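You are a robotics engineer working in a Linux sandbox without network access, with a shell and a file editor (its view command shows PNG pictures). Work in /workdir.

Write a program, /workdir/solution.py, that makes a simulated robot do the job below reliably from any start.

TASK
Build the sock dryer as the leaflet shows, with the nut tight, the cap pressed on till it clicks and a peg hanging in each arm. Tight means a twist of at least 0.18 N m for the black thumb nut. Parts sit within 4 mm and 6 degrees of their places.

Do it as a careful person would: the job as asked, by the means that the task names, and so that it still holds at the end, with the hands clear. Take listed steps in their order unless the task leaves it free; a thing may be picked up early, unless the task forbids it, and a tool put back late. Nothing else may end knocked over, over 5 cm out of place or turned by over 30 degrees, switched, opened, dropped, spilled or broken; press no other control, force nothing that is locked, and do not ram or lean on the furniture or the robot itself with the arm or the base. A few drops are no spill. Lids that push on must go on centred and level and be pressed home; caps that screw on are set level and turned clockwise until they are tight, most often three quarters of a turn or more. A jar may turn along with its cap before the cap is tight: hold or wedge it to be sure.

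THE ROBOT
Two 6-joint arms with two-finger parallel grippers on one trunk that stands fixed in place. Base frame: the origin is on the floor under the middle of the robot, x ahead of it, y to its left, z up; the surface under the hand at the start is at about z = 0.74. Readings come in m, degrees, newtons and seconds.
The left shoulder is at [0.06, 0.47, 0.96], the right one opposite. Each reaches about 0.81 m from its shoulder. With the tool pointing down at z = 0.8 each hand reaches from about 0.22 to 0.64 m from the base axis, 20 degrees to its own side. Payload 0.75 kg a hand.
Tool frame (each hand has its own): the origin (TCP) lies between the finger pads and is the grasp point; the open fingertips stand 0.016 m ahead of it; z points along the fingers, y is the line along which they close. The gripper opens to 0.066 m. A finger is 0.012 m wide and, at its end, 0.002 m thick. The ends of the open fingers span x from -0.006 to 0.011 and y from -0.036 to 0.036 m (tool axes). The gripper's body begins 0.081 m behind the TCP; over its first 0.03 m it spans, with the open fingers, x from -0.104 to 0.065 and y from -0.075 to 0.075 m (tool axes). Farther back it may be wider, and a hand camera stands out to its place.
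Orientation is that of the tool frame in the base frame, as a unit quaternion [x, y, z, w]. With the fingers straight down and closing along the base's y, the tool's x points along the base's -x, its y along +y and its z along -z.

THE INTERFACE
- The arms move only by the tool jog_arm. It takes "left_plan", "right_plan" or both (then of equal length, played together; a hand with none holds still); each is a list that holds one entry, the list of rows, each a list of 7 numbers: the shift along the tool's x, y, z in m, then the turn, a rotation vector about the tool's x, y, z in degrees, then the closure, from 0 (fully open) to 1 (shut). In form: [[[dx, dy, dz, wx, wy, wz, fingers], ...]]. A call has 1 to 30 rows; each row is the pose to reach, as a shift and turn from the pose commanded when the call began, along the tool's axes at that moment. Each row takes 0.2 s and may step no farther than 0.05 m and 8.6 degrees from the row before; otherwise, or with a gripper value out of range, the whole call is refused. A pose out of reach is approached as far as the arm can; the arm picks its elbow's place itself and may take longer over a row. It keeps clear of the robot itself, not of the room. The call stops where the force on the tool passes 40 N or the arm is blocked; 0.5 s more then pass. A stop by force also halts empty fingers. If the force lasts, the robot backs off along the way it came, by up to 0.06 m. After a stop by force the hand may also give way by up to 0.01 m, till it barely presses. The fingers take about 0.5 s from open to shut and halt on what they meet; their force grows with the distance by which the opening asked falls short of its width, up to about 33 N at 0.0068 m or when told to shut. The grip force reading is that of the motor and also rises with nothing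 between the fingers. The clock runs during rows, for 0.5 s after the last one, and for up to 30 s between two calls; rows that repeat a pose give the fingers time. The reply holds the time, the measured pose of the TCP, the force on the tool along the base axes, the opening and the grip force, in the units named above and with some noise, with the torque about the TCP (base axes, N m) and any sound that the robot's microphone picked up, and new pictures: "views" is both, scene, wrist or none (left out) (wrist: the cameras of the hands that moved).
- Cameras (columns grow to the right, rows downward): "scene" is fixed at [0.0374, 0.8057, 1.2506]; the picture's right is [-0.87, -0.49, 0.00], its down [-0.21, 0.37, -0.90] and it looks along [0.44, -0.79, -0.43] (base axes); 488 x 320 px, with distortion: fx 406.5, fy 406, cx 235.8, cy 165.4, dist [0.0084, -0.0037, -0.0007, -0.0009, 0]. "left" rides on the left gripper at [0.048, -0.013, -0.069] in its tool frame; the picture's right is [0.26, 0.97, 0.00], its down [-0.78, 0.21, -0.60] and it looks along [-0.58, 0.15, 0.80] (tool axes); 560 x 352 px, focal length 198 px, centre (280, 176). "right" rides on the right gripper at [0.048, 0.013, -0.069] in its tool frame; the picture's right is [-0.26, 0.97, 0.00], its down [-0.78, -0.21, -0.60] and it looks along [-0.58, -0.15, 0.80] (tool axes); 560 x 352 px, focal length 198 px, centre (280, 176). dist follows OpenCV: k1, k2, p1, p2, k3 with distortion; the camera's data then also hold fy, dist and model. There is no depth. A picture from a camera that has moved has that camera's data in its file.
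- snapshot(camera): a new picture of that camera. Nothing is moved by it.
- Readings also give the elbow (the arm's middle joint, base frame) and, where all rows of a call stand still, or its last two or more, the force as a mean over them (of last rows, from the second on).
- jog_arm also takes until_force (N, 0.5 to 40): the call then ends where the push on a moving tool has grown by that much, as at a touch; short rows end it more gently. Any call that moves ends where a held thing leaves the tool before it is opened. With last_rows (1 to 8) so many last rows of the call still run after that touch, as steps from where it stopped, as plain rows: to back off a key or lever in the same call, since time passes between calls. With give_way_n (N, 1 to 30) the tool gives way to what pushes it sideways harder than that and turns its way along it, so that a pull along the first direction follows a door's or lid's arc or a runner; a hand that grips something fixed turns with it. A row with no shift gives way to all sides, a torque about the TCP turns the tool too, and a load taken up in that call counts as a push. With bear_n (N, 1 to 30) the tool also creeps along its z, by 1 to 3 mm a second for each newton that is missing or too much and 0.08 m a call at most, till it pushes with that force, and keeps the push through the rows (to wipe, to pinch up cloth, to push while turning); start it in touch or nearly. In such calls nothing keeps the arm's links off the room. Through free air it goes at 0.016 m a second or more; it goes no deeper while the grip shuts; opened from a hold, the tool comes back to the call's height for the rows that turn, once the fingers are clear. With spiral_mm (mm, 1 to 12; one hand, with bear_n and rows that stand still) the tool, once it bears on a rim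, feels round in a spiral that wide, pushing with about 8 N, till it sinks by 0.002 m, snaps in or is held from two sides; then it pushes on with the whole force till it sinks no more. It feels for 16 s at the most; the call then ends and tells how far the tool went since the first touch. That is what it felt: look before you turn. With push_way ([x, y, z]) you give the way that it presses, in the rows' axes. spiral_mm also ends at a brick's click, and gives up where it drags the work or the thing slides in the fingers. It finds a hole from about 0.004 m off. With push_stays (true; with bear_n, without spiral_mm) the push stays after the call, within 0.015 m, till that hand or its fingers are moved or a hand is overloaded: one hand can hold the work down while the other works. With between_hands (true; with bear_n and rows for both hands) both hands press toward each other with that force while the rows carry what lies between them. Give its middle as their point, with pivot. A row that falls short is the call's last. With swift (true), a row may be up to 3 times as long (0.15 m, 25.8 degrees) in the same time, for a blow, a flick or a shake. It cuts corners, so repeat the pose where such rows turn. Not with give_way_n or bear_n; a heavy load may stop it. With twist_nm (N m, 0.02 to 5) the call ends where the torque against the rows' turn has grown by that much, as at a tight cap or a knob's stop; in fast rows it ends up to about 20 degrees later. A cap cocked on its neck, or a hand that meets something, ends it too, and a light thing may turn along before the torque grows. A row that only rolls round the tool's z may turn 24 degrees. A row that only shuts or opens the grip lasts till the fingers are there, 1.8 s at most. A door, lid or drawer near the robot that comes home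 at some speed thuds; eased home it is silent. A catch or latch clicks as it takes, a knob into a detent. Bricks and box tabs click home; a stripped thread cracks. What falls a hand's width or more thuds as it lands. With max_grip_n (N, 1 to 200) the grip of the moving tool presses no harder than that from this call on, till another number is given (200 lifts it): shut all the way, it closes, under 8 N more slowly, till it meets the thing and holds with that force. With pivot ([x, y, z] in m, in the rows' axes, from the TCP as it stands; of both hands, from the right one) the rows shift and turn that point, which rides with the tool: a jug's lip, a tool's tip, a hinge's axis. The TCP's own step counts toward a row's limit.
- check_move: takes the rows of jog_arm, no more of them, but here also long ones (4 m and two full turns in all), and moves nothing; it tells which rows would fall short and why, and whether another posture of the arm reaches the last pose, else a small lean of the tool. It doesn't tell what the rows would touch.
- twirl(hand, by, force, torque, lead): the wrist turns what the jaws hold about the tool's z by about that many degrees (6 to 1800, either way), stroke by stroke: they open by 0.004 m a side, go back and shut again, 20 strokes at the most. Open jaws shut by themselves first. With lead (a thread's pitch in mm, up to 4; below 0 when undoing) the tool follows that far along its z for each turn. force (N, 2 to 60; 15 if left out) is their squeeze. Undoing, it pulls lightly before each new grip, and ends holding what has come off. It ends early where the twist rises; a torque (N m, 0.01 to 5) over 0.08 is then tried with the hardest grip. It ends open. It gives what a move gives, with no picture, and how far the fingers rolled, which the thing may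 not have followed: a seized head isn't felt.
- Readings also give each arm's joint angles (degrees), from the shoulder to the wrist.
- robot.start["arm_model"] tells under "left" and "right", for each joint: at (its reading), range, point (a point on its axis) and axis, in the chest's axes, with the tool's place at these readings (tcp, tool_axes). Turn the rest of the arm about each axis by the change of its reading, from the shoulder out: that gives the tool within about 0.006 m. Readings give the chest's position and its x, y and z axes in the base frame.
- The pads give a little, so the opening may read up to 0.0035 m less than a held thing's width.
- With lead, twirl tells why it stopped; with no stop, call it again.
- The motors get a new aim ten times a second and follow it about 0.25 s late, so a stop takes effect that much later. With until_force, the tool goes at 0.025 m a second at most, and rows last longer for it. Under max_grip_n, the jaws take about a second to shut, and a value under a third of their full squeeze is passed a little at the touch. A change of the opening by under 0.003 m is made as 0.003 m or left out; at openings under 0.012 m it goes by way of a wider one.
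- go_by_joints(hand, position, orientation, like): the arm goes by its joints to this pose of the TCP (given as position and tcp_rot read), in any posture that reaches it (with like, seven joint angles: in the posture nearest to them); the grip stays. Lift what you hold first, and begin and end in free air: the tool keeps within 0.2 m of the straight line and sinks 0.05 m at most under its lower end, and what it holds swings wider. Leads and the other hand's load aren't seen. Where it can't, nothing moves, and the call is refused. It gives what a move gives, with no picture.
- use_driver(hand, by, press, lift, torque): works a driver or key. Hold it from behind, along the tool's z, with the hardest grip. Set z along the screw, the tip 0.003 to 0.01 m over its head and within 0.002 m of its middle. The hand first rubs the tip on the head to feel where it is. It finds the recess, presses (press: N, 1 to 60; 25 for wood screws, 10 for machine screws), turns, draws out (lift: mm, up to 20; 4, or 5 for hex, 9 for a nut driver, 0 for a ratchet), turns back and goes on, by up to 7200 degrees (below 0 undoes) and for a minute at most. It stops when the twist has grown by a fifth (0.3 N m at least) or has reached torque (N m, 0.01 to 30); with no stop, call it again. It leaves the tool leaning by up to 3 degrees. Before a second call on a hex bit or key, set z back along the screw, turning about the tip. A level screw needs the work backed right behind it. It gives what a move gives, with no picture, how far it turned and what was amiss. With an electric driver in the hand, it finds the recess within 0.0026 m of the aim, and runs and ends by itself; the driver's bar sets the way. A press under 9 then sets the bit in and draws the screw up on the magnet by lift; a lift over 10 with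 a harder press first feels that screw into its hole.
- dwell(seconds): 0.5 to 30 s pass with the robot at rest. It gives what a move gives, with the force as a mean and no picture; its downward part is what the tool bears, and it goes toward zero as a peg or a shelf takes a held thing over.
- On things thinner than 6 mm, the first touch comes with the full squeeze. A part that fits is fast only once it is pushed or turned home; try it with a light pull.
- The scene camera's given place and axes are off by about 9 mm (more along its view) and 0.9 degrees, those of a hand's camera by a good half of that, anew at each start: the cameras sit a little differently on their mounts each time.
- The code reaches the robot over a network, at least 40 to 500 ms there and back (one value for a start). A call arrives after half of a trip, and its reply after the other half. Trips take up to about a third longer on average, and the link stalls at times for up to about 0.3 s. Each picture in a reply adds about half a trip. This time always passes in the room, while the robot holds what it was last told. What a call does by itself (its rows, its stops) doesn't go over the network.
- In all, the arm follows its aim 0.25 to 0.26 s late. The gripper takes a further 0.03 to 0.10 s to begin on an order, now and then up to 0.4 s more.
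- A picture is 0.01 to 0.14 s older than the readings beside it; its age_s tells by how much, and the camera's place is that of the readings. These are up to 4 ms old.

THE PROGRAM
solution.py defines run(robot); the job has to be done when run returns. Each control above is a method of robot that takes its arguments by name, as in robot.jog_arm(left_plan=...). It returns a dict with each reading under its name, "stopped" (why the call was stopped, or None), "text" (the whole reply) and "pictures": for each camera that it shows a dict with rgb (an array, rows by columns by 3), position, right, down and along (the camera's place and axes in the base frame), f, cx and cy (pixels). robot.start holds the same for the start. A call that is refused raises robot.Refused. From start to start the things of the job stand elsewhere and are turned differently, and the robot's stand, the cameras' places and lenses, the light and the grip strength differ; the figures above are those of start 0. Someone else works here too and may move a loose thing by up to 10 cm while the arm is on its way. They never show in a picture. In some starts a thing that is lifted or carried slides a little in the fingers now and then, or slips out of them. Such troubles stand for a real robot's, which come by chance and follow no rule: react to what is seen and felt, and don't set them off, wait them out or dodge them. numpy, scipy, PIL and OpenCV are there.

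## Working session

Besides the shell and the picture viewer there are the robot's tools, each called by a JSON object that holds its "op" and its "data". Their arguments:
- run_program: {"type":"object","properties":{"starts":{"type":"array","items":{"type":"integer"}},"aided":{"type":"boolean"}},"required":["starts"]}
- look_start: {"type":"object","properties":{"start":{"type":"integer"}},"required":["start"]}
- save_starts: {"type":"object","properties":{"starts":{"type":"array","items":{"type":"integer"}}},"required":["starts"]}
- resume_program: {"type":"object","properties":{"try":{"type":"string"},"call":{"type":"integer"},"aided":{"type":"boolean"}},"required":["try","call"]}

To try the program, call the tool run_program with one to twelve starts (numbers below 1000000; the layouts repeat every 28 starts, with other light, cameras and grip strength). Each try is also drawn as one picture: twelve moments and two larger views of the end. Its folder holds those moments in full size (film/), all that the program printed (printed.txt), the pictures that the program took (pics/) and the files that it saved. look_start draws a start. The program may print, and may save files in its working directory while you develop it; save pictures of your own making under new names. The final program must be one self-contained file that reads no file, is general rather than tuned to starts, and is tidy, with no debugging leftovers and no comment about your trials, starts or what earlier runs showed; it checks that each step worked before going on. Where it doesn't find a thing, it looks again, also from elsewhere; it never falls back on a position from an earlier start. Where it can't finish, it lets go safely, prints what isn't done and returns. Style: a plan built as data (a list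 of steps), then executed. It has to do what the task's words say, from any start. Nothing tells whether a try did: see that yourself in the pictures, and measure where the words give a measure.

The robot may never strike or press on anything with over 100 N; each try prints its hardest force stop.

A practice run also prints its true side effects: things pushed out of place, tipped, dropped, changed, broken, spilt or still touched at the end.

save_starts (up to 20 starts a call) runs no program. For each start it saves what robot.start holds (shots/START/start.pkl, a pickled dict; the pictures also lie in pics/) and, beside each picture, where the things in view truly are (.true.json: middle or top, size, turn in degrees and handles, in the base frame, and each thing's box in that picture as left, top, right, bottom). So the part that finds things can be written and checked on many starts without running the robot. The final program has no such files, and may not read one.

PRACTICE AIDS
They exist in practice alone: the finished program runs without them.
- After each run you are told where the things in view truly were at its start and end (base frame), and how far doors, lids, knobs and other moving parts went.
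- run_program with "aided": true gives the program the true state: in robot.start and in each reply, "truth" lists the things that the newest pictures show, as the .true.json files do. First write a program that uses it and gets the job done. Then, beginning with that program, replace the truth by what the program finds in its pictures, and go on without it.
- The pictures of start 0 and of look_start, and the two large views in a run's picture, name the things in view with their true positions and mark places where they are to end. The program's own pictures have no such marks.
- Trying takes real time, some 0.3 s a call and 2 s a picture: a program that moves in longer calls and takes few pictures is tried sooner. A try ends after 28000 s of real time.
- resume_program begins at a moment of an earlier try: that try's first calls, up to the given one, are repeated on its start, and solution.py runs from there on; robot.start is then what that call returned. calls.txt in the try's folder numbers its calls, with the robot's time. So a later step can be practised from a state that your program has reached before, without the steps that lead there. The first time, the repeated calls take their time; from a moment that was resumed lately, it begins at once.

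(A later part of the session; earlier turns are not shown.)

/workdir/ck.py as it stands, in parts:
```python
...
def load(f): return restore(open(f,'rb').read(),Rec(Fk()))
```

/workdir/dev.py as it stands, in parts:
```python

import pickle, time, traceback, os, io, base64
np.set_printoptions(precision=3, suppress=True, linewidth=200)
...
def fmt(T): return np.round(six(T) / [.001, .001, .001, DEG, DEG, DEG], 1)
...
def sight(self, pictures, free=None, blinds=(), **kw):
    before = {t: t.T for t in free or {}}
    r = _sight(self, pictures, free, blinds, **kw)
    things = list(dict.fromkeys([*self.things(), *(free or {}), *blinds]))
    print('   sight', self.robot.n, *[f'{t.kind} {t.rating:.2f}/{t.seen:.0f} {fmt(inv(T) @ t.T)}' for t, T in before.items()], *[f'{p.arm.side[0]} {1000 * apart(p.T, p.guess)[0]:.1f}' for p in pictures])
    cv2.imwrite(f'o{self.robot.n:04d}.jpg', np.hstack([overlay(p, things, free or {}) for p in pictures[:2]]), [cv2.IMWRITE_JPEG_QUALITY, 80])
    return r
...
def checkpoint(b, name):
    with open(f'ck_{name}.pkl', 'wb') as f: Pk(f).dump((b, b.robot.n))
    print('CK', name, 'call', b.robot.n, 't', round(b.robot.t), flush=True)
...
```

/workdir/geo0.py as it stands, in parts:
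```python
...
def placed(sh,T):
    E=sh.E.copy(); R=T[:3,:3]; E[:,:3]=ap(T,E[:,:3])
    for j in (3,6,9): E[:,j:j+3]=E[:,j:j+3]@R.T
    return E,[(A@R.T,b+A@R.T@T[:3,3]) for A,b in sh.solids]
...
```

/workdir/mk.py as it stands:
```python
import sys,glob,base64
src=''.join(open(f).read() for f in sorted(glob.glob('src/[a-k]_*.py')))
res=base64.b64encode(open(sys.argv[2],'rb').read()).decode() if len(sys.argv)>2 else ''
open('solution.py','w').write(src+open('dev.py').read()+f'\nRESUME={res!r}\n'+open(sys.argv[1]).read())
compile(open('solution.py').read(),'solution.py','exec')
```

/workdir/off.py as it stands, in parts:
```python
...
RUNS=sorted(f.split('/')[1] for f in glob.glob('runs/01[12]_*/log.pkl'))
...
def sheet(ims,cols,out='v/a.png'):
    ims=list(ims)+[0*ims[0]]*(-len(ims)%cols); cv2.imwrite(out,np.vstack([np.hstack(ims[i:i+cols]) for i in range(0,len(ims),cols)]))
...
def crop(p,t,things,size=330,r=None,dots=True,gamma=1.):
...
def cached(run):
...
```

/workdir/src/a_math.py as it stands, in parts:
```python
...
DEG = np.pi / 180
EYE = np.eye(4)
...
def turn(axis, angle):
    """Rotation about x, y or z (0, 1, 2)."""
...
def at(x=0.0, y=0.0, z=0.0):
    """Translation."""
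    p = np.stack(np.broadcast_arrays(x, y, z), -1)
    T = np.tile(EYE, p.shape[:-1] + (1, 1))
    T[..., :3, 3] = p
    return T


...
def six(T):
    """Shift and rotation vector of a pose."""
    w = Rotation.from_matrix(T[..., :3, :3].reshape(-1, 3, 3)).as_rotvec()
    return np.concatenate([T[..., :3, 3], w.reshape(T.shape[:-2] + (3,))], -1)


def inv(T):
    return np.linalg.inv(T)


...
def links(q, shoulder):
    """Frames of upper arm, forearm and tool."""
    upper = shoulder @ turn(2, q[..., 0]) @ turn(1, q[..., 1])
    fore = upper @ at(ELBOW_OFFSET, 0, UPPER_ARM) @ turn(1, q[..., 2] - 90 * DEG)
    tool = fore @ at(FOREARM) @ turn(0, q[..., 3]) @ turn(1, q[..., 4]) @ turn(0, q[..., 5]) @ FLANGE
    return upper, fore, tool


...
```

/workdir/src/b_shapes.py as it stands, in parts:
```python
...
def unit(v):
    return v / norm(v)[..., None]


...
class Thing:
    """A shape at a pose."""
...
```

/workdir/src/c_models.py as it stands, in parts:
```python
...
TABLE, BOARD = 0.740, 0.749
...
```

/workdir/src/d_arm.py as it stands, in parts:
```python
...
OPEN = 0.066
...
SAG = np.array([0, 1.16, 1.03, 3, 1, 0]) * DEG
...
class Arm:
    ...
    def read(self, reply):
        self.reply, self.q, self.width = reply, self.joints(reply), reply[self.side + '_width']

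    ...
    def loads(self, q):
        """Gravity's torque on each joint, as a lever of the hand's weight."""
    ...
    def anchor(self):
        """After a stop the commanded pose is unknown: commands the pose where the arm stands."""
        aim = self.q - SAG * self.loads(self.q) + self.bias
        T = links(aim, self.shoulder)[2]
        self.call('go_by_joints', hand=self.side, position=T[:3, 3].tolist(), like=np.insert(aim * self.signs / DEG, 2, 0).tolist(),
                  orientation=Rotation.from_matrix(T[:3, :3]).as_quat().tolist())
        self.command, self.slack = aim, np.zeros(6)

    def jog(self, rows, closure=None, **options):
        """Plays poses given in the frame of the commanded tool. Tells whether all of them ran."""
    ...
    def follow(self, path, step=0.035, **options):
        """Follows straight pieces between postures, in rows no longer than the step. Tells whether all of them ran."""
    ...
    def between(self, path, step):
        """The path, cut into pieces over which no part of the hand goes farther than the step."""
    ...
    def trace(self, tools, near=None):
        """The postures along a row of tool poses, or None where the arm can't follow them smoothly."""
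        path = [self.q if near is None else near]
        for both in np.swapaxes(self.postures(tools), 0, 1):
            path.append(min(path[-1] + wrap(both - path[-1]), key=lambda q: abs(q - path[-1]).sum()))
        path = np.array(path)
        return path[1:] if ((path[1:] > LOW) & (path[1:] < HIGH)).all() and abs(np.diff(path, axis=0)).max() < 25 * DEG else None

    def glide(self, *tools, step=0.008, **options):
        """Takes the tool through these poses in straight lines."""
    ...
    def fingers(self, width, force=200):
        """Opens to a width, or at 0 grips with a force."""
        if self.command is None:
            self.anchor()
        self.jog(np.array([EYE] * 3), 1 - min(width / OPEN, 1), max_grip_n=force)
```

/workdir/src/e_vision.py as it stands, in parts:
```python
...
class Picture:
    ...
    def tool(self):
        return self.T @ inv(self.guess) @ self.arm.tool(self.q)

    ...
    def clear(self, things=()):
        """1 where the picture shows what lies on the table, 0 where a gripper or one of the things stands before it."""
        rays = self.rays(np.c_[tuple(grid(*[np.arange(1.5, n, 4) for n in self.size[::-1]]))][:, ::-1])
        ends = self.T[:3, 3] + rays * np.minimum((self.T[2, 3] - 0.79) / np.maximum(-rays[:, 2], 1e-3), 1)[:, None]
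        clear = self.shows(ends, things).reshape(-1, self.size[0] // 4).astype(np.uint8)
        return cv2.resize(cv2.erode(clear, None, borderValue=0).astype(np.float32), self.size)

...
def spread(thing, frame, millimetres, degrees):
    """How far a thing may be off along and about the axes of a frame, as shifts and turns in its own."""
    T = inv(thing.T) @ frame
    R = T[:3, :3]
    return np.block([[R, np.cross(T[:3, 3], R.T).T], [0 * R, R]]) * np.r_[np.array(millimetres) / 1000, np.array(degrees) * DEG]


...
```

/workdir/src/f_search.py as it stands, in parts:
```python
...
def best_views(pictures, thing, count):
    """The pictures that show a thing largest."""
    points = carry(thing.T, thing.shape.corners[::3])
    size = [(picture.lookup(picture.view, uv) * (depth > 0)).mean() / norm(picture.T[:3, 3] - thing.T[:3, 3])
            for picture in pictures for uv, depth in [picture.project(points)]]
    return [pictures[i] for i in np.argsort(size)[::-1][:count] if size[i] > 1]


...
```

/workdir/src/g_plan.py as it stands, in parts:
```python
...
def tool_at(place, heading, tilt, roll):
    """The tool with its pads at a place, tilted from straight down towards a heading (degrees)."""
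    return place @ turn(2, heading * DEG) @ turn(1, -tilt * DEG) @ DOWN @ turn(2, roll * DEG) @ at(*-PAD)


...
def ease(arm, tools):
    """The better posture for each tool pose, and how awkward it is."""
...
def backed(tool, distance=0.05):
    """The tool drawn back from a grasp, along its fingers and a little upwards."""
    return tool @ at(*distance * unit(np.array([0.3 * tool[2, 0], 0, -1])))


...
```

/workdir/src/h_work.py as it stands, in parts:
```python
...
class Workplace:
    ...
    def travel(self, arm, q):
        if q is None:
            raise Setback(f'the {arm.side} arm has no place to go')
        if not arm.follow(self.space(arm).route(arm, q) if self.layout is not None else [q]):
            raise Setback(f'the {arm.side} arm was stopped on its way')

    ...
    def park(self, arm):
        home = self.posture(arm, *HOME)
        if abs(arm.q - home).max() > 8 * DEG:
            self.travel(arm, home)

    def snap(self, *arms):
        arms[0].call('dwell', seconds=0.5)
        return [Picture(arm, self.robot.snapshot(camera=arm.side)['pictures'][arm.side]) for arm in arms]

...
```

View /workdir/v/a.png

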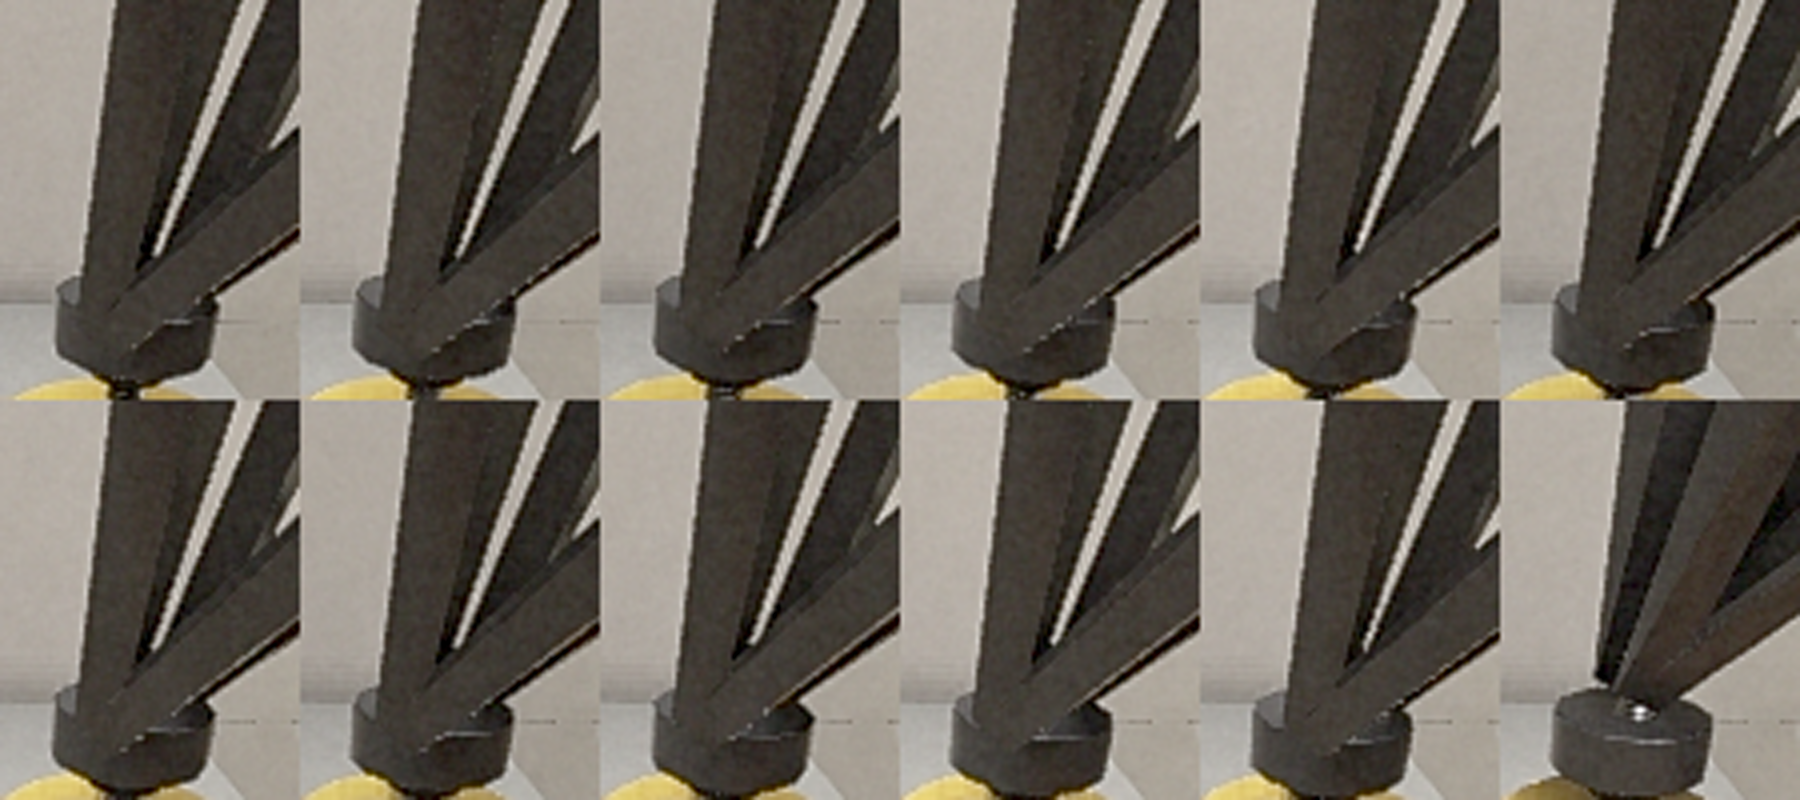

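```bash
cd /workdir; cat > s4.py <<'E'
def jac(arm, q):
    T = links(q + np.r_[np.zeros((1, 6)), np.eye(6) * 1e-6], arm.shoulder)[2]
    d = six(inv(T[0]) @ T[1:]) / 1e-6
    return np.r_[T[0, :3, :3] @ d[:, :3].T, T[0, :3, :3] @ d[:, 3:].T]
def script(b):
    arm = b.arms[1]; part = arm.held; q0 = arm.q; D = []
    rng = np.random.default_rng(1)
    for k in range(30):
        dq = rng.uniform(-1, 1, 6) * [.5, .3, .3, 2, 1.5, 0] * DEG + np.array([0, 1, .5, 0, .5, 0]) * DEG * rng.uniform(0, 1)
        aim = q0 - SAG * arm.loads(q0) + dq
        start = links(arm.command, arm.shoulder)[2]; arm.command = aim
        if not arm.jog(np.array([inv(start) @ links(aim, arm.shoulder)[2]] * 4)): arm.anchor(); continue
        r = arm.reply
        D.append((aim + SAG * arm.loads(arm.q) - arm.q, jac(arm, arm.q).T @ np.r_[r.get('right_mean force', r['right_contact_force']), r['right_torque']]))
    X, Y = map(np.array, zip(*D)); pickle.dump((X, Y), open('stiff.pkl', 'wb'))
    for j in range(6): c = np.polyfit(X[:, j], Y[:, j], 1); print(j, c, np.std(np.polyval(c, X[:, j]) - Y[:, j]).round(3), np.std(Y[:, j]).round(3))
    arm.follow([q0]); arm.fingers(OPEN); arm.held = None; b.placed.append(part)
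    def look():
        P = b.snap(arm, arm.other)
        b.sight(P, {part: spread(part, at(*part.T[:3, 3]), (1, 1, 2), (1, 1, 1))})
        return [(t['centre'], t['yaw']) for t in b.robot.log[-2][2]['truth'] if 'nut' in t['name']]
    look()
    best = []
    for tilt in (20, 30, 40, 50, 60):
        for roll in (0, 180):
            A = np.arange(-60, 150, 10); q, c = ease(arm, tool_at(at(*part.T[:3, 3]) @ at(z=0.001), A, tilt, roll))
            print(tilt, roll, A[c < 1.2], np.round(q[c < 1.2][:, 2].max(initial=0) / DEG))
    g0 = inv(at(*part.T[:3, 3])) @ arm.tool()
    A = np.arange(-5, 86, 5)
    def tools(A): return tool_at(at(*part.T[:3, 3]) @ at(z=0.002), A, 35, 180 * (arm.tool()[2, 0] < 0))
    arm.glide(tools(40)); arm.fingers(0.044)
    for k in range(45):
        arm.follow(arm.trace(tools(A[A >= 40 * (k == 0)])), step=0.045)
        arm.jog(np.array([EYE]), 1 - 0.026 / OPEN); w = arm.width; t0 = arm.reply['right_torque']
        done = arm.follow(arm.trace(tools(A[::-1])), step=0.045, twist_nm=0.15)
        r = arm.reply
        if not done: print(r['text'][-300:]); break
        arm.jog(np.array([EYE]), 1 - 0.044 / OPEN)
        if k % 3 == 2: print(k, look(), part.T[:3, 3], w, r['right_width'], t0[2], r['right_torque'][2], r['right_contact_force'], round(b.robot.t))
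    checkpoint(b, 'turned')
    arm.anchor(); arm.fingers(0); T = arm.tool(); ax = at(*part.T[:3, 3])
    for a in range(0, 60, 4):
        arm.glide(ax @ turn(2, -a * DEG) @ inv(ax) @ T); r = arm.reply
        print(a, fmt(arm.tool() @ inv(T))[5], r['right_torque'], r['right_contact_force'], arm.width, [(t['yaw']) for t in b.robot.snapshot(camera='right')['truth'] if 'nut' in t['name']])
E
sed -i "s/print('   sight'/VERBOSE and print('   sight'/; s/^import pickle, time/VERBOSE = True\nimport pickle, time/" dev.py; echo "VERBOSE=False" >> s4.py
python3 mk.py s4.py runs/019_start0/ck_nut.pkl
```

```text
(no output)
```

{"op": "resume_program", "data": {"try": "019_start0", "call": 327, "aided": true}}

```text
start 0: the program ran to its end; ended at 635 s after 40 calls; force stops 0; side effects: none; picture: runs/021_start0/film.png
truly, at the start (base frame, m): peg dish middle [0.388, 0.349, 0.77], turned -117.0 degrees; mast sleeve middle [0.296, 0.277, 0.77], turned 25.0 degrees; mast sleeve middle [0.618, 0.274, 0.77], turned -71.0 degrees; dryer hub middle [0.339, -0.248, 0.761], turned 121.0 degrees; dryer arm middle [0.529, 0.358, 0.754], turned -111.0 degrees; hanging peg middle [0.561, -0.255, 0.789], turned -90.0 degrees; dryer arm middle [0.534, 0.279, 0.768], turned 0.0 degrees; hanging peg middle [0.561, -0.302, 0.789], turned -90.0 degrees; dryer arm middle [0.399, 0.18, 0.757], turned -171.0 degrees; hanging peg middle [0.561, -0.349, 0.789], turned -90.0 degrees; dryer arm middle [0.534, 0.187, 0.768], turned 0.0 degrees; hanging peg middle [0.561, -0.396, 0.789], turned -90.0 degrees; dryer arm middle [0.651, 0.099, 0.748], turned -77.0 degrees; hanging peg middle [0.561, -0.443, 0.789], turned -90.0 degrees; dryer arm middle [0.534,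 0.095, 0.768], turned 0.0 degrees; hanging peg middle [0.561, -0.49, 0.789], turned -90.0 degrees
truly, at the end (base frame, m): peg dish middle [0.489, -0.08, 0.79], turned -60.0 degrees; mast sleeve middle [0.489, -0.08, 0.832], turned -105.0 degrees; mast sleeve middle [0.488, -0.08, 0.874], turned -162.0 degrees; dryer hub middle [0.488, -0.08, 0.907], turned -90.0 degrees; dryer arm middle [0.53, 0.358, 0.754], turned -110.0 degrees; hanging peg middle [0.564, -0.255, 0.789], turned -90.0 degrees; dryer arm middle [0.535, 0.279, 0.768], turned 0.0 degrees; dryer arm middle [0.4, 0.18, 0.757], turned -171.0 degrees; dryer arm middle [0.535, 0.187, 0.768], turned 0.0 degrees; dryer arm middle [0.651, 0.099, 0.748], turned -77.0 degrees; hanging peg middle [0.564, -0.443, 0.789], turned -90.0 degrees; dryer arm middle [0.536, 0.095, 0.768], turned 0.0 degrees; hanging peg middle [0.565, -0.49, 0.789], turned -90.0 degrees; clamp disc middle [0.488, -0.079, 0.931], turned -115.0 degrees; black thumb nut middle [0.488, -0.08, 0.957], turned 169.0 degrees; mast cap middle [0.499, -0.215, 0.759], turned 0.0 degrees
0 [-73.493   0.062] 0.132 0.505
1 [-5.736 -1.487] 1.332 1.332
2 [-136.      -0.503] 1.03 1.128
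3 [-38.044  -0.046] 0.145 0.346
4 [-86.654  -0.221] 0.324 0.776
5 [-10.171   0.021] 0.044 0.065
20 0 [-20 -10   0  10  20  30  40  50  60  70  80  90 100 110] 60.0
20 180 [-30 -20 -10   0  10  20  30  60  70  80  90 100 110] 64.0
30 0 [-30 -20 -10   0  10  20  30  40  50  60  70  80  90 100 110] 75.0
30 180 [-30 -20 -10   0  10  20  30  50  60  70  80  90 100 110 120] 78.0
40 0 [-30 -20 -10   0  10  20  30  40  50  60  70  80  90 100 110 120] 87.0
40 180 [-30 -20 -10   0  10  20  30  50  60  70  80  90 100 110 120] 89.0
50 0 [-30 -20 -10   0  10  20  30  40  50  60  70  80  90 100 110 120] 97.0
50 180 [-30 -20 -10   0  10  20  30  50  60  70  80  90 100 110 120] 98.0
60 0 [-40 -30 -20 -10   0  10  20  60  70  80  90 100 110 120] 101.0
60 180 [-40 -30 -20 -10   0  10  20  60  70  80  90 100 110 120] 103.0
Traceback (most recent call last):
  File "solution.py", line 1431, in run
    script(b)
    ~~~~~~^^^
  File "solution.py", line 1469, in script
    arm.follow(arm.trace(tools(A[A >= 40 * (k == 0)])), step=0.045)
    ~~~~~~~~~~^^^^^^^^^^^^^^^^^^^^^^^^^^^^^^^^^^^^^^^^^^^^^^^^^^^^^
  File "solution.py", line 456, in follow
    aims = self.aims(self.between([self.q, *path], step)[1:])
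                                  ^^^^^^^^^^^^^^^
TypeError: Value after * must be an iterable, not NoneType
```

```bash
cd /workdir; cat $(ls -d runs/* | tail -1)/printed.txt | cut -c1-220
```

```text
0 [-73.493   0.062] 0.132 0.505
1 [-5.736 -1.487] 1.332 1.332
2 [-136.      -0.503] 1.03 1.128
3 [-38.044  -0.046] 0.145 0.346
4 [-86.654  -0.221] 0.324 0.776
5 [-10.171   0.021] 0.044 0.065
20 0 [-20 -10   0  10  20  30  40  50  60  70  80  90 100 110] 60.0
20 180 [-30 -20 -10   0  10  20  30  60  70  80  90 100 110] 64.0
30 0 [-30 -20 -10   0  10  20  30  40  50  60  70  80  90 100 110] 75.0
30 180 [-30 -20 -10   0  10  20  30  50  60  70  80  90 100 110 120] 78.0
40 0 [-30 -20 -10   0  10  20  30  40  50  60  70  80  90 100 110 120] 87.0
40 180 [-30 -20 -10   0  10  20  30  50  60  70  80  90 100 110 120] 89.0
50 0 [-30 -20 -10   0  10  20  30  40  50  60  70  80  90 100 110 120] 97.0
50 180 [-30 -20 -10   0  10  20  30  50  60  70  80  90 100 110 120] 98.0
60 0 [-40 -30 -20 -10   0  10  20  60  70  80  90 100 110 120] 101.0
60 180 [-40 -30 -20 -10   0  10  20  60  70  80  90 100 110 120] 103.0
Traceback (most recent call last):
  File "solution.py", line 1431, in run
    script(b)
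    ~~~~~~^^^
  File "solution.py", line 1469, in script
    arm.follow(arm.trace(tools(A[A >= 40 * (k == 0)])), step=0.045)
    ~~~~~~~~~~^^^^^^^^^^^^^^^^^^^^^^^^^^^^^^^^^^^^^^^^^^^^^^^^^^^^^
  File "solution.py", line 456, in follow
    aims = self.aims(self.between([self.q, *path], step)[1:])
                                  ^^^^^^^^^^^^^^^
TypeError: Value after * must be an iterable, not NoneType
```

```bash
cd /workdir; python3 - <<'E'
import pickle,numpy as np
np.set_printoptions(precision=2,suppress=True,linewidth=200)
X,Y=pickle.load(open('runs/021_start0/stiff.pkl','rb'))
print(np.c_[np.degrees(X),Y][:16])
B=np.linalg.lstsq(np.c_[X,np.ones(len(X))],Y,rcond=None)[0]; print(B.T); print((np.c_[X,np.ones(len(X))]@B-Y).std(0))
E
```

```text
[[ 0.32  1.1   0.3   0.79 -0.15  1.   -0.49 -2.57 -1.19 -0.74  0.17 -0.2 ]
 [ 0.22  0.82  0.21  0.01  0.51  0.9  -0.07 -1.97 -1.81 -0.26 -0.67 -0.04]
 [-0.21  0.67  0.23 -0.39 -0.52  0.    0.49  0.49  0.86  0.42  0.5   0.06]
 [ 0.07  0.27  0.53  0.94  0.72  0.7  -0.25 -2.45 -3.32 -0.82 -1.66 -0.2 ]
 [-0.68  0.87  0.33 -0.54  0.4  -0.2   0.91  0.36 -0.79  0.47 -0.91  0.09]
 [ 0.15  0.56  0.34  0.72 -0.78  0.3  -0.42 -2.9  -0.75 -0.41  0.73 -0.04]
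 [-0.15  0.    0.17  0.83  0.2   0.3   0.18 -1.93 -1.   -0.23  0.02 -0.07]
 [-0.01  0.19  0.18 -0.24  0.72  0.    0.26 -0.25 -1.75 -0.05 -1.55 -0.  ]
 [ 0.13  0.93  0.31  0.68 -0.07  0.4  -0.27 -4.4  -2.06 -0.64  0.18 -0.08]
 [-0.07  1.08  0.45 -0.23  0.69  0.2   0.18 -1.51 -1.77  0.05 -1.    0.04]
 [-0.59  0.58  0.67  0.48  0.4   0.3   0.71 -2.45 -2.92 -0.24 -1.46 -0.07]
 [ 0.45  0.43  0.25  0.62 -0.45  0.8  -0.43 -3.69 -1.36 -0.68  0.6  -0.14]
 [-0.01  0.49  0.34 -0.25 -0.01  0.1  -0.07  0.38 -0.01  0.03 -0.24  0.  ]
 [-0.58  0.61 -0.21  0.03  0.39  0.1   0.9  -1.78 -1.3   0.15 -0.3  -0.01]
 [-0.45  1.02  0.4   0.62  1.02 -0.2   0.66 -3.47 -4.02 -0.23 -2.08 -0.03]
 [ 0.43  0.24 -0.19  0.27 -0.44  0.3  -0.42 -2.47 -0.93 -0.31  0.4  -0.02]]
[[ -62.87    3.77  -10.87  -10.17    4.6    -1.74    0.12]
 [   4.52  -67.38   75.88 -146.8   -17.96  -22.67   -0.68]
 [   3.2    -7.75  -35.83  -82.35  -96.93    7.12   -0.6 ]
 [ -15.61    0.03   -7.03  -26.     -5.99  -17.45    0.04]
 [  -0.3    20.17  -68.55   -1.71  -80.35   21.65   -0.21]
 [   1.15    0.15    0.1    -4.95   -0.79   -7.3     0.02]]
[0.1  0.62 0.4  0.08 0.22 0.03]
```

```bash
cd /workdir; python3 - <<'E'
s=open('s4.py').read()
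a=s.index("    rng = np"); e=s.index("    arm.follow([q0])")
s=s[:a]+s[e:]
a=s.index("    best = []"); e=s.index("    g0 =")
s=s[:a]+s[e:]
s=s.replace("A = np.arange(-5, 86, 5)","A = np.arange(-15, 106, 5)").replace("35, 180 * (arm.tool()[2, 0] < 0))","40, 0)")
s=s.replace("arm.glide(tools(40)); arm.fingers(0.044)","arm.glide(backed(arm.tool())); b.travel(arm, ease(arm, backed(tools(40)))[0]); look(); arm.glide(tools(40)); arm.fingers(0.044)")
open('s4.py','w').write(s)
E
python3 mk.py s4.py runs/019_start0/ck_nut.pkl
```

```text
(no output)
```

{"op": "resume_program", "data": {"try": "019_start0", "call": 327, "aided": true}}

```text
start 0: the program ran to its end; ended at 890 s after 126 calls; force stops 0; side effects: sd foot is still touched; picture: runs/022_start0/film.png
truly, at the start (base frame, m): peg dish middle [0.388, 0.349, 0.77], turned -117.0 degrees; mast sleeve middle [0.296, 0.277, 0.77], turned 25.0 degrees; mast sleeve middle [0.618, 0.274, 0.77], turned -71.0 degrees; dryer hub middle [0.339, -0.248, 0.761], turned 121.0 degrees; dryer arm middle [0.529, 0.358, 0.754], turned -111.0 degrees; hanging peg middle [0.561, -0.255, 0.789], turned -90.0 degrees; dryer arm middle [0.534, 0.279, 0.768], turned 0.0 degrees; hanging peg middle [0.561, -0.302, 0.789], turned -90.0 degrees; dryer arm middle [0.399, 0.18, 0.757], turned -171.0 degrees; hanging peg middle [0.561, -0.349, 0.789], turned -90.0 degrees; dryer arm middle [0.534, 0.187, 0.768], turned 0.0 degrees; hanging peg middle [0.561, -0.396, 0.789], turned -90.0 degrees; dryer arm middle [0.651, 0.099, 0.748], turned -77.0 degrees; hanging peg middle [0.561, -0.443, 0.789], turned -90.0 degrees; dryer arm middle [0.534, 0.095, 0.768], turned 0.0 degrees; hanging peg middle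 [0.561, -0.49, 0.789], turned -90.0 degrees
truly, at the end (base frame, m): peg dish middle [0.486, -0.092, 0.79], turned -73.0 degrees; mast sleeve middle [0.486, -0.092, 0.832], turned -118.0 degrees; mast sleeve middle [0.487, -0.092, 0.874], turned -175.0 degrees; dryer hub middle [0.487, -0.092, 0.907], turned -103.0 degrees; dryer arm middle [0.53, 0.359, 0.754], turned -110.0 degrees; dryer arm middle [0.535, 0.279, 0.768], turned 0.0 degrees; dryer arm middle [0.4, 0.18, 0.757], turned -171.0 degrees; hanging peg middle [0.564, -0.348, 0.789], turned -90.0 degrees; dryer arm middle [0.535, 0.187, 0.768], turned 0.0 degrees; hanging peg middle [0.564, -0.395, 0.789], turned -90.0 degrees; dryer arm middle [0.651, 0.099, 0.748], turned -77.0 degrees; hanging peg middle [0.564, -0.442, 0.789], turned -90.0 degrees; dryer arm middle [0.536, 0.095, 0.768], turned 0.0 degrees; hanging peg middle [0.564, -0.489, 0.789], turned -90.0 degrees; clamp disc middle [0.487, -0.092, 0.931], turned -133.0 degrees; black thumb nut middle [0.487, -0.092, 0.95], turned 158.0 degrees
2 [] [ 0.481 -0.08   0.957] 0.0307 0.0303 0.05 0.05 [-2.7, -2.5, 0.6] 628
5 [] [ 0.481 -0.08   0.956] 0.0307 0.0289 -0.06 0.08 [-2.3, -2.7, 0.8] 672
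8 [] [ 0.481 -0.08   0.954] 0.0292 0.0289 -0.05 0.07 [-0.8, -3.5, 0.1] 718
11 [] [ 0.481 -0.08   0.953] 0.0289 0.0292 -0.02 0.08 [-1.3, -2.0, -0.9] 765
14 [] [ 0.481 -0.08   0.952] 0.0292 0.0292 -0.02 0.07 [-2.6, -2.3, 0.0] 810
17 [] [ 0.481 -0.079  0.951] 0.0292 0.0292 -0.06 0.14 [-1.4, -2.0, -0.1] 857
   STOP 432 jog_arm stopped in row 28 (right hand): the held thing left the tool; the commanded pose is now the measured one
bow: [0.199, -0.293, 1.168]
right joints allow a turn about the tool's z of: [90.0, -250.0]
chest position: [-0.0001, -0.0, 0.9599]
chest axes: [[1.0, 0.0, 0.0], [0.0, 1.0, 0.0], [0.0, 0.0, 1.0]]
stopped in row 28 (right hand): the held thing left the tool; the commanded pose is now the measured one
CK turned call 432 t 873
   STOP 435 jog_arm stopped in row 2 (right hand): the held thing left the tool; the commanded pose is now the measured one
0 -0.3 [0.02, 0.01, 0.01] [0.1, -0.7, 0.1] 0.0 []
4 -3.8 [0.0, -0.03, 0.05] [-2.4, -3.8, 0.4] 0.0 []
8 -8.1 [0.04, 0.02, -0.01] [-0.6, -2.8, 0.3] 0.0 []
12 -12.1 [0.03, -0.02, 0.05] [-0.5, -3.5, 0.4] 0.0 []
16 -16.2 [0.06, -0.02, 0.08] [-1.5, -3.0, 0.3] 0.0 []
20 -20.4 [0.06, 0.0, -0.01] [-1.5, -4.2, 0.0] 0.0 []
24 -24.5 [0.0, -0.05, 0.02] [-1.1, -4.6, -0.3] 0.0 []
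28 -28.5 [0.04, -0.01, 0.06] [-1.1, -4.4, 0.1] 0.0 [158.0]
32 -32.5 [-0.01, 0.01, 0.01] [0.8, -1.6, 3.2] 0.0 [158.0]
Traceback (most recent call last):
  File "solution.py", line 1431, in run
    script(b)
    ~~~~~~^^^
  File "solution.py", line 1464, in script
    arm.glide(ax @ turn(2, -a * DEG) @ inv(ax) @ T); r = arm.reply
    ~~~~~~~~~^^^^^^^^^^^^^^^^^^^^^^^^^^^^^^^^^^^^^^
  File "solution.py", line 491, in glide
    raise Setback(f'the {self.side} arm cannot reach that far')
<run_path>.Setback: the right arm cannot reach that far
```

```bash
cd /workdir; head -c 2500 $(ls -d runs/* | tail -1)/printed.txt | cut -c1-220
```

```text
2 [] [ 0.481 -0.08   0.957] 0.0307 0.0303 0.05 0.05 [-2.7, -2.5, 0.6] 628
5 [] [ 0.481 -0.08   0.956] 0.0307 0.0289 -0.06 0.08 [-2.3, -2.7, 0.8] 672
8 [] [ 0.481 -0.08   0.954] 0.0292 0.0289 -0.05 0.07 [-0.8, -3.5, 0.1] 718
11 [] [ 0.481 -0.08   0.953] 0.0289 0.0292 -0.02 0.08 [-1.3, -2.0, -0.9] 765
14 [] [ 0.481 -0.08   0.952] 0.0292 0.0292 -0.02 0.07 [-2.6, -2.3, 0.0] 810
17 [] [ 0.481 -0.079  0.951] 0.0292 0.0292 -0.06 0.14 [-1.4, -2.0, -0.1] 857
   STOP 432 jog_arm stopped in row 28 (right hand): the held thing left the tool; the commanded pose is now the measured one
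bow: [0.199, -0.293, 1.168]
right joints allow a turn about the tool's z of: [90.0, -250.0]
chest position: [-0.0001, -0.0, 0.9599]
chest axes: [[1.0, 0.0, 0.0], [0.0, 1.0, 0.0], [0.0, 0.0, 1.0]]
stopped in row 28 (right hand): the held thing left the tool; the commanded pose is now the measured one
CK turned call 432 t 873
   STOP 435 jog_arm stopped in row 2 (right hand): the held thing left the tool; the commanded pose is now the measured one
0 -0.3 [0.02, 0.01, 0.01] [0.1, -0.7, 0.1] 0.0 []
4 -3.8 [0.0, -0.03, 0.05] [-2.4, -3.8, 0.4] 0.0 []
8 -8.1 [0.04, 0.02, -0.01] [-0.6, -2.8, 0.3] 0.0 []
12 -12.1 [0.03, -0.02, 0.05] [-0.5, -3.5, 0.4] 0.0 []
16 -16.2 [0.06, -0.02, 0.08] [-1.5, -3.0, 0.3] 0.0 []
20 -20.4 [0.06, 0.0, -0.01] [-1.5, -4.2, 0.0] 0.0 []
24 -24.5 [0.0, -0.05, 0.02] [-1.1, -4.6, -0.3] 0.0 []
28 -28.5 [0.04, -0.01, 0.06] [-1.1, -4.4, 0.1] 0.0 [158.0]
32 -32.5 [-0.01, 0.01, 0.01] [0.8, -1.6, 3.2] 0.0 [158.0]
Traceback (most recent call last):
  File "solution.py", line 1431, in run
    script(b)
    ~~~~~~^^^
  File "solution.py", line 1464, in script
    arm.glide(ax @ turn(2, -a * DEG) @ inv(ax) @ T); r = arm.reply
    ~~~~~~~~~^^^^^^^^^^^^^^^^^^^^^^^^^^^^^^^^^^^^^^
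  File "solution.py", line 491, in glide
    raise Setback(f'the {self.side} arm cannot reach that far')
<run_path>.Setback: the right arm cannot reach that far
```

```bash
cd /workdir; cat > s5.py <<'E'
def jac(arm, q):
    T = links(q + np.r_[np.zeros((1, 6)), np.eye(6) * 1e-6], arm.shoulder)[2]
    d = six(inv(T[0]) @ T[1:]) / 1e-6
    return np.r_[T[0, :3, :3] @ d[:, :3].T, T[0, :3, :3] @ d[:, 3:].T]
def script(b):
    D = []; K = np.array([70, 200, 150, 35, 80, 10.])
    for arm, place, heading, tilt, roll in ((b.arms[0], (0.33, 0.06), -50, 35, 0), (b.arms[0], (0.33, 0.06), 10, 35, 0), (b.arms[1], (0.33, -0.14), 0, 40, 0)):
        b.park(arm.other)
        T = tool_at(at(*place, BOARD + 0.008), heading, tilt, roll)
        b.travel(arm, ease(arm, at(z=.04) @ T)[0]); arm.fingers(0.001); arm.glide(at(z=-0.003) @ T); q0 = arm.q; T0 = arm.tool()
        for F in [(0, 0, -5), (0, 0, -10), (0, 0, -20), (0, 0, -30), (6, 0, -20), (-6, 0, -20), (0, 6, -20), (0, -6, -20), (0, 0, -20), (0, 0, -10), (0, 0, -5)]:
            F = np.array(F, float); M = np.cross(T0[:3, :3] @ [0.005, 0, 0.016], F)
            aim = q0 - SAG * arm.loads(q0) + jac(arm, q0).T @ np.r_[F, M] / K
            start = links(arm.command, arm.shoulder)[2]; rows = arm.between([arm.command, aim, aim, aim, aim], 0.01)[1:]; arm.command = aim
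            if not arm.jog(inv(start) @ links(rows, arm.shoulder)[2]): arm.anchor(); continue
            r = arm.reply; f = r.get(arm.side + '_mean force', r[arm.side + '_contact_force'])
            print(F, f, r[arm.side + '_torque'], np.round(1000 * (arm.tool() - T0)[:3, 3], 1))
            D.append((aim + SAG * arm.loads(arm.q) - arm.q, -jac(arm, arm.q).T @ np.r_[f, r[arm.side + '_torque']]))
        arm.glide(at(z=.05) @ T)
    X, Y = map(np.array, zip(*D)); pickle.dump((X, Y), open('stiff.pkl', 'wb'))
    for j in range(6): c = np.polyfit(X[:, j], Y[:, j], 1); print(j, c, np.std(np.polyval(c, X[:, j]) - Y[:, j]).round(3), np.std(Y[:, j]).round(3))
E
python3 mk.py s5.py runs/013_start0/ck_survey.pkl
```

```text
(no output)
```

{"op": "resume_program", "data": {"try": "013_start0", "call": 84}}

```text
start 0: the program ran to its end; ended at 238 s after 49 calls; force stops 3, the hardest at 45 N; side effects: none; picture: runs/023_start0/film.png
truly, at the start (base frame, m): peg dish middle [0.388, 0.349, 0.77], turned -117.0 degrees; mast sleeve middle [0.296, 0.277, 0.77], turned 25.0 degrees; mast sleeve middle [0.618, 0.274, 0.77], turned -71.0 degrees; dryer hub middle [0.339, -0.248, 0.761], turned 121.0 degrees; dryer arm middle [0.529, 0.358, 0.754], turned -111.0 degrees; hanging peg middle [0.561, -0.255, 0.789], turned -90.0 degrees; dryer arm middle [0.534, 0.279, 0.768], turned 0.0 degrees; hanging peg middle [0.561, -0.302, 0.789], turned -90.0 degrees; dryer arm middle [0.399, 0.18, 0.757], turned -171.0 degrees; hanging peg middle [0.561, -0.349, 0.789], turned -90.0 degrees; dryer arm middle [0.534, 0.187, 0.768], turned 0.0 degrees; hanging peg middle [0.561, -0.396, 0.789], turned -90.0 degrees; dryer arm middle [0.651, 0.099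, 0.748], turned -77.0 degrees; hanging peg middle [0.561, -0.443, 0.789], turned -90.0 degrees; dryer arm middle [0.534, 0.095, 0.768], turned 0.0 degrees; hanging peg middle [0.561, -0.49, 0.789], turned -90.0 degrees
truly, at the end (base frame, m): peg dish middle [0.388, 0.349, 0.77], turned -117.0 degrees; mast sleeve middle [0.296, 0.277, 0.77], turned 25.0 degrees; mast sleeve middle [0.618, 0.274, 0.77], turned -71.0 degrees; dryer hub middle [0.339, -0.248, 0.761], turned 121.0 degrees; dryer arm middle [0.529, 0.358, 0.754], turned -111.0 degrees; hanging peg middle [0.561, -0.255, 0.789], turned -90.0 degrees; dryer arm middle [0.534, 0.279, 0.768], turned 0.0 degrees; hanging peg middle [0.561, -0.302, 0.789], turned -90.0 degrees; dryer arm middle [0.399, 0.18, 0.757], turned -171.0 degrees; hanging peg middle [0.561, -0.349, 0.789], turned -90.0 degrees; dryer arm middle [0.534, 0.187, 0.768], turned 0.0 degrees; hanging peg middle [0.561, -0.396, 0.789], turned -90.0 degrees; dryer arm middle [0.651, 0.099, 0.748], turned -77.0 degrees; hanging peg middle [0.561, -0.443, 0.789], turned -90.0 degrees; dryer arm middle [0.534, 0.095, 0.768], turned 0.0 degrees; hanging peg middle [0.561, -0.49, 0.789], turned -90.0 degrees
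6, 22.89] [-0.1, 0.02, -0.03] [ 1.2  2.3 -0.2]
[ -6.   0. -20.] [8.94, -3.8, 24.82] [-0.08, -0.31, 0.04] [0.8 2.5 0.1]
[  0.   6. -20.] [2.43, -8.56, 23.83] [-0.25, -0.03, -0.02] [ 0.7  2.8 -0.1]
[  0.  -6. -20.] [0.7, 7.4, 23.79] [0.04, -0.08, 0.02] [0.5 2.4 0.1]
[  0.   0. -20.] [0.21, 0.85, 27.09] [-0.07, -0.08, -0.02] [0.5 2.6 0. ]
[  0.   0. -10.] [-1.18, 3.42, 13.95] [0.02, 0.05, -0.03] [0.3 2.4 0.1]
[ 0.  0. -5.] [0.11, 0.31, 6.4] [-0.01, 0.02, -0.03] [0.2 2.5 0. ]
[ 0.  0. -5.] [1.12, -1.42, 5.7] [0.03, -0.07, 0.0] [ 0.1 -0.3 -0.1]
[  0.   0. -10.] [1.08, -2.25, 12.88] [0.1, -0.13, 0.03] [ 0.3 -0.  -0.1]
[  0.   0. -20.] [4.31, -4.87, 24.02] [0.04, -0.14, 0.01] [ 0.5  0.1 -0.2]
   STOP 107 jog_arm stopped in row 4 (left hand): the force on the tool passed its limit at 41 N (the readings are from after the stop); the commanded pose is now the measured one
[  6.   0. -20.] [-3.02, -3.95, 21.72] [-0.01, -0.01, 0.05] [ 1.3  0.5 -0.5]
[ -6.   0. -20.] [9.96, -4.16, 26.69] [0.04, -0.28, -0.03] [ 0.7  1.  -0.2]
[  0.   6. -20.] [4.31, -11.36, 26.76] [-0.21, -0.1, -0.01] [ 0.6  2.2 -0.3]
[  0.  -6. -20.] [0.63, 7.44, 25.82] [0.23, -0.03, 0.03] [ 0.3  2.  -0.3]
[  0.   0. -20.] [1.43, -0.1, 25.93] [-0.06, -0.12, -0.13] [ 0.4  2.1 -0.3]
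[  0.   0. -10.] [1.49, -0.78, 11.57] [0.0, -0.05, 0.01] [ 0.2  2.1 -0.1]
[ 0.  0. -5.] [-0.46, 1.12, 3.98] [-0.07, 0.0, -0.04] [-0.   2.  -0.1]
[ 0.  0. -5.] [-1.31, -1.78, 8.77] [-0.06, -0.02, -0.02] [ 0.2 -0.   0. ]
[  0.   0. -10.] [-0.89, -0.9, 16.67] [-0.06, -0.02, -0.06] [ 0.2 -0.2  0. ]
[  0.   0. -20.] [1.84, 1.47, 28.82] [0.01, -0.11, 0.04] [ 0.3 -0.3  0. ]
   STOP 124 jog_arm stopped in row 3 (right hand): the force on the tool passed its limit at 45 N (the readings are from after the stop); the commanded pose is now the measured one
[  6.   0. -20.] [0.65, 5.09, 20.86] [0.12, -0.08, 0.08] [0.5 0.5 0. ]
[ -6.   0. -20.] [10.78, 4.16, 28.23] [0.01, -0.34, 0.01] [ 0.1 -0.4  0.1]
[  0.   6. -20.] [3.2, -4.31, 24.3] [-0.08, -0.08, -0.04] [-0.  -0.2 -0. ]
[  0.  -6. -20.] [4.08, 10.83, 26.7] [0.22, -0.09, 0.0] [-0.2 -1.2  0.1]
[  0.   0. -20.] [4.51, 4.12, 23.73] [0.06, -0.16, 0.05] [-0.3 -1.4  0.1]
[  0.   0. -10.] [0.99, 0.99, 12.9] [0.0, -0.12, -0.05] [-0.5 -1.2  0.1]
[ 0.  0. -5.] [0.82, 0.57, 5.16] [0.05, 0.01, 0.07] [-0.6 -1.2  0. ]
0 [72.583  0.014] 0.17 1.362
1 [260.022  -0.708] 0.956 4.171
2 [244.78    0.248] 0.676 3.133
3 [40.821 -0.163] 0.999 1.55
4 [120.45   -0.128] 0.296 0.998
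5 [ 0.553 -0.004] 0.045 0.046
```

```bash
cd /workdir; export OMP_NUM_THREADS=1 OPENBLAS_NUM_THREADS=1; python3 - <<'E'
import pickle,glob
S={}
for f in glob.glob('runs/0[12]*/log.pkl'):
    x=pickle.load(open(f,'rb'))
    for r in x[0]:
        r=r[2] if isinstance(r,tuple) else r
        for t in r.get('truth',[]):
            if t['tilt']==0: S.setdefault(t['name'],set()).add((tuple(t['size']),tuple(t['foot_top_z'])))
for k,v in S.items(): print(k,sorted(v)[:4])
E
cat > t26.py <<'E'
exec(open('off.py').read())
ims=[]
for run in RUNS[:8]:
    A,P,T,lay,L,fixed,parts=cached(run)
    K=[Thing(k,t) for k,t in pickle.load(open(f'runs/{run}/found.pkl','rb'))]
    for p in P: p.view=p.clear(K)
    for c in [t for t in K if t.kind=='cap']:
        V=best_views(P,c,4); V.sort(key=lambda p: unit(p.T[:3,3]-c.T[:3,3])[2])
        ims+=[crop(V[0],c,[c],size=200,dots=d) for d in (0,1)]
sheet(ims,8)
E
python3 t26.py
```

```text
Traceback (most recent call last):
  File "<stdin>", line 7, in <module>
AttributeError: 'str' object has no attribute 'get'
```

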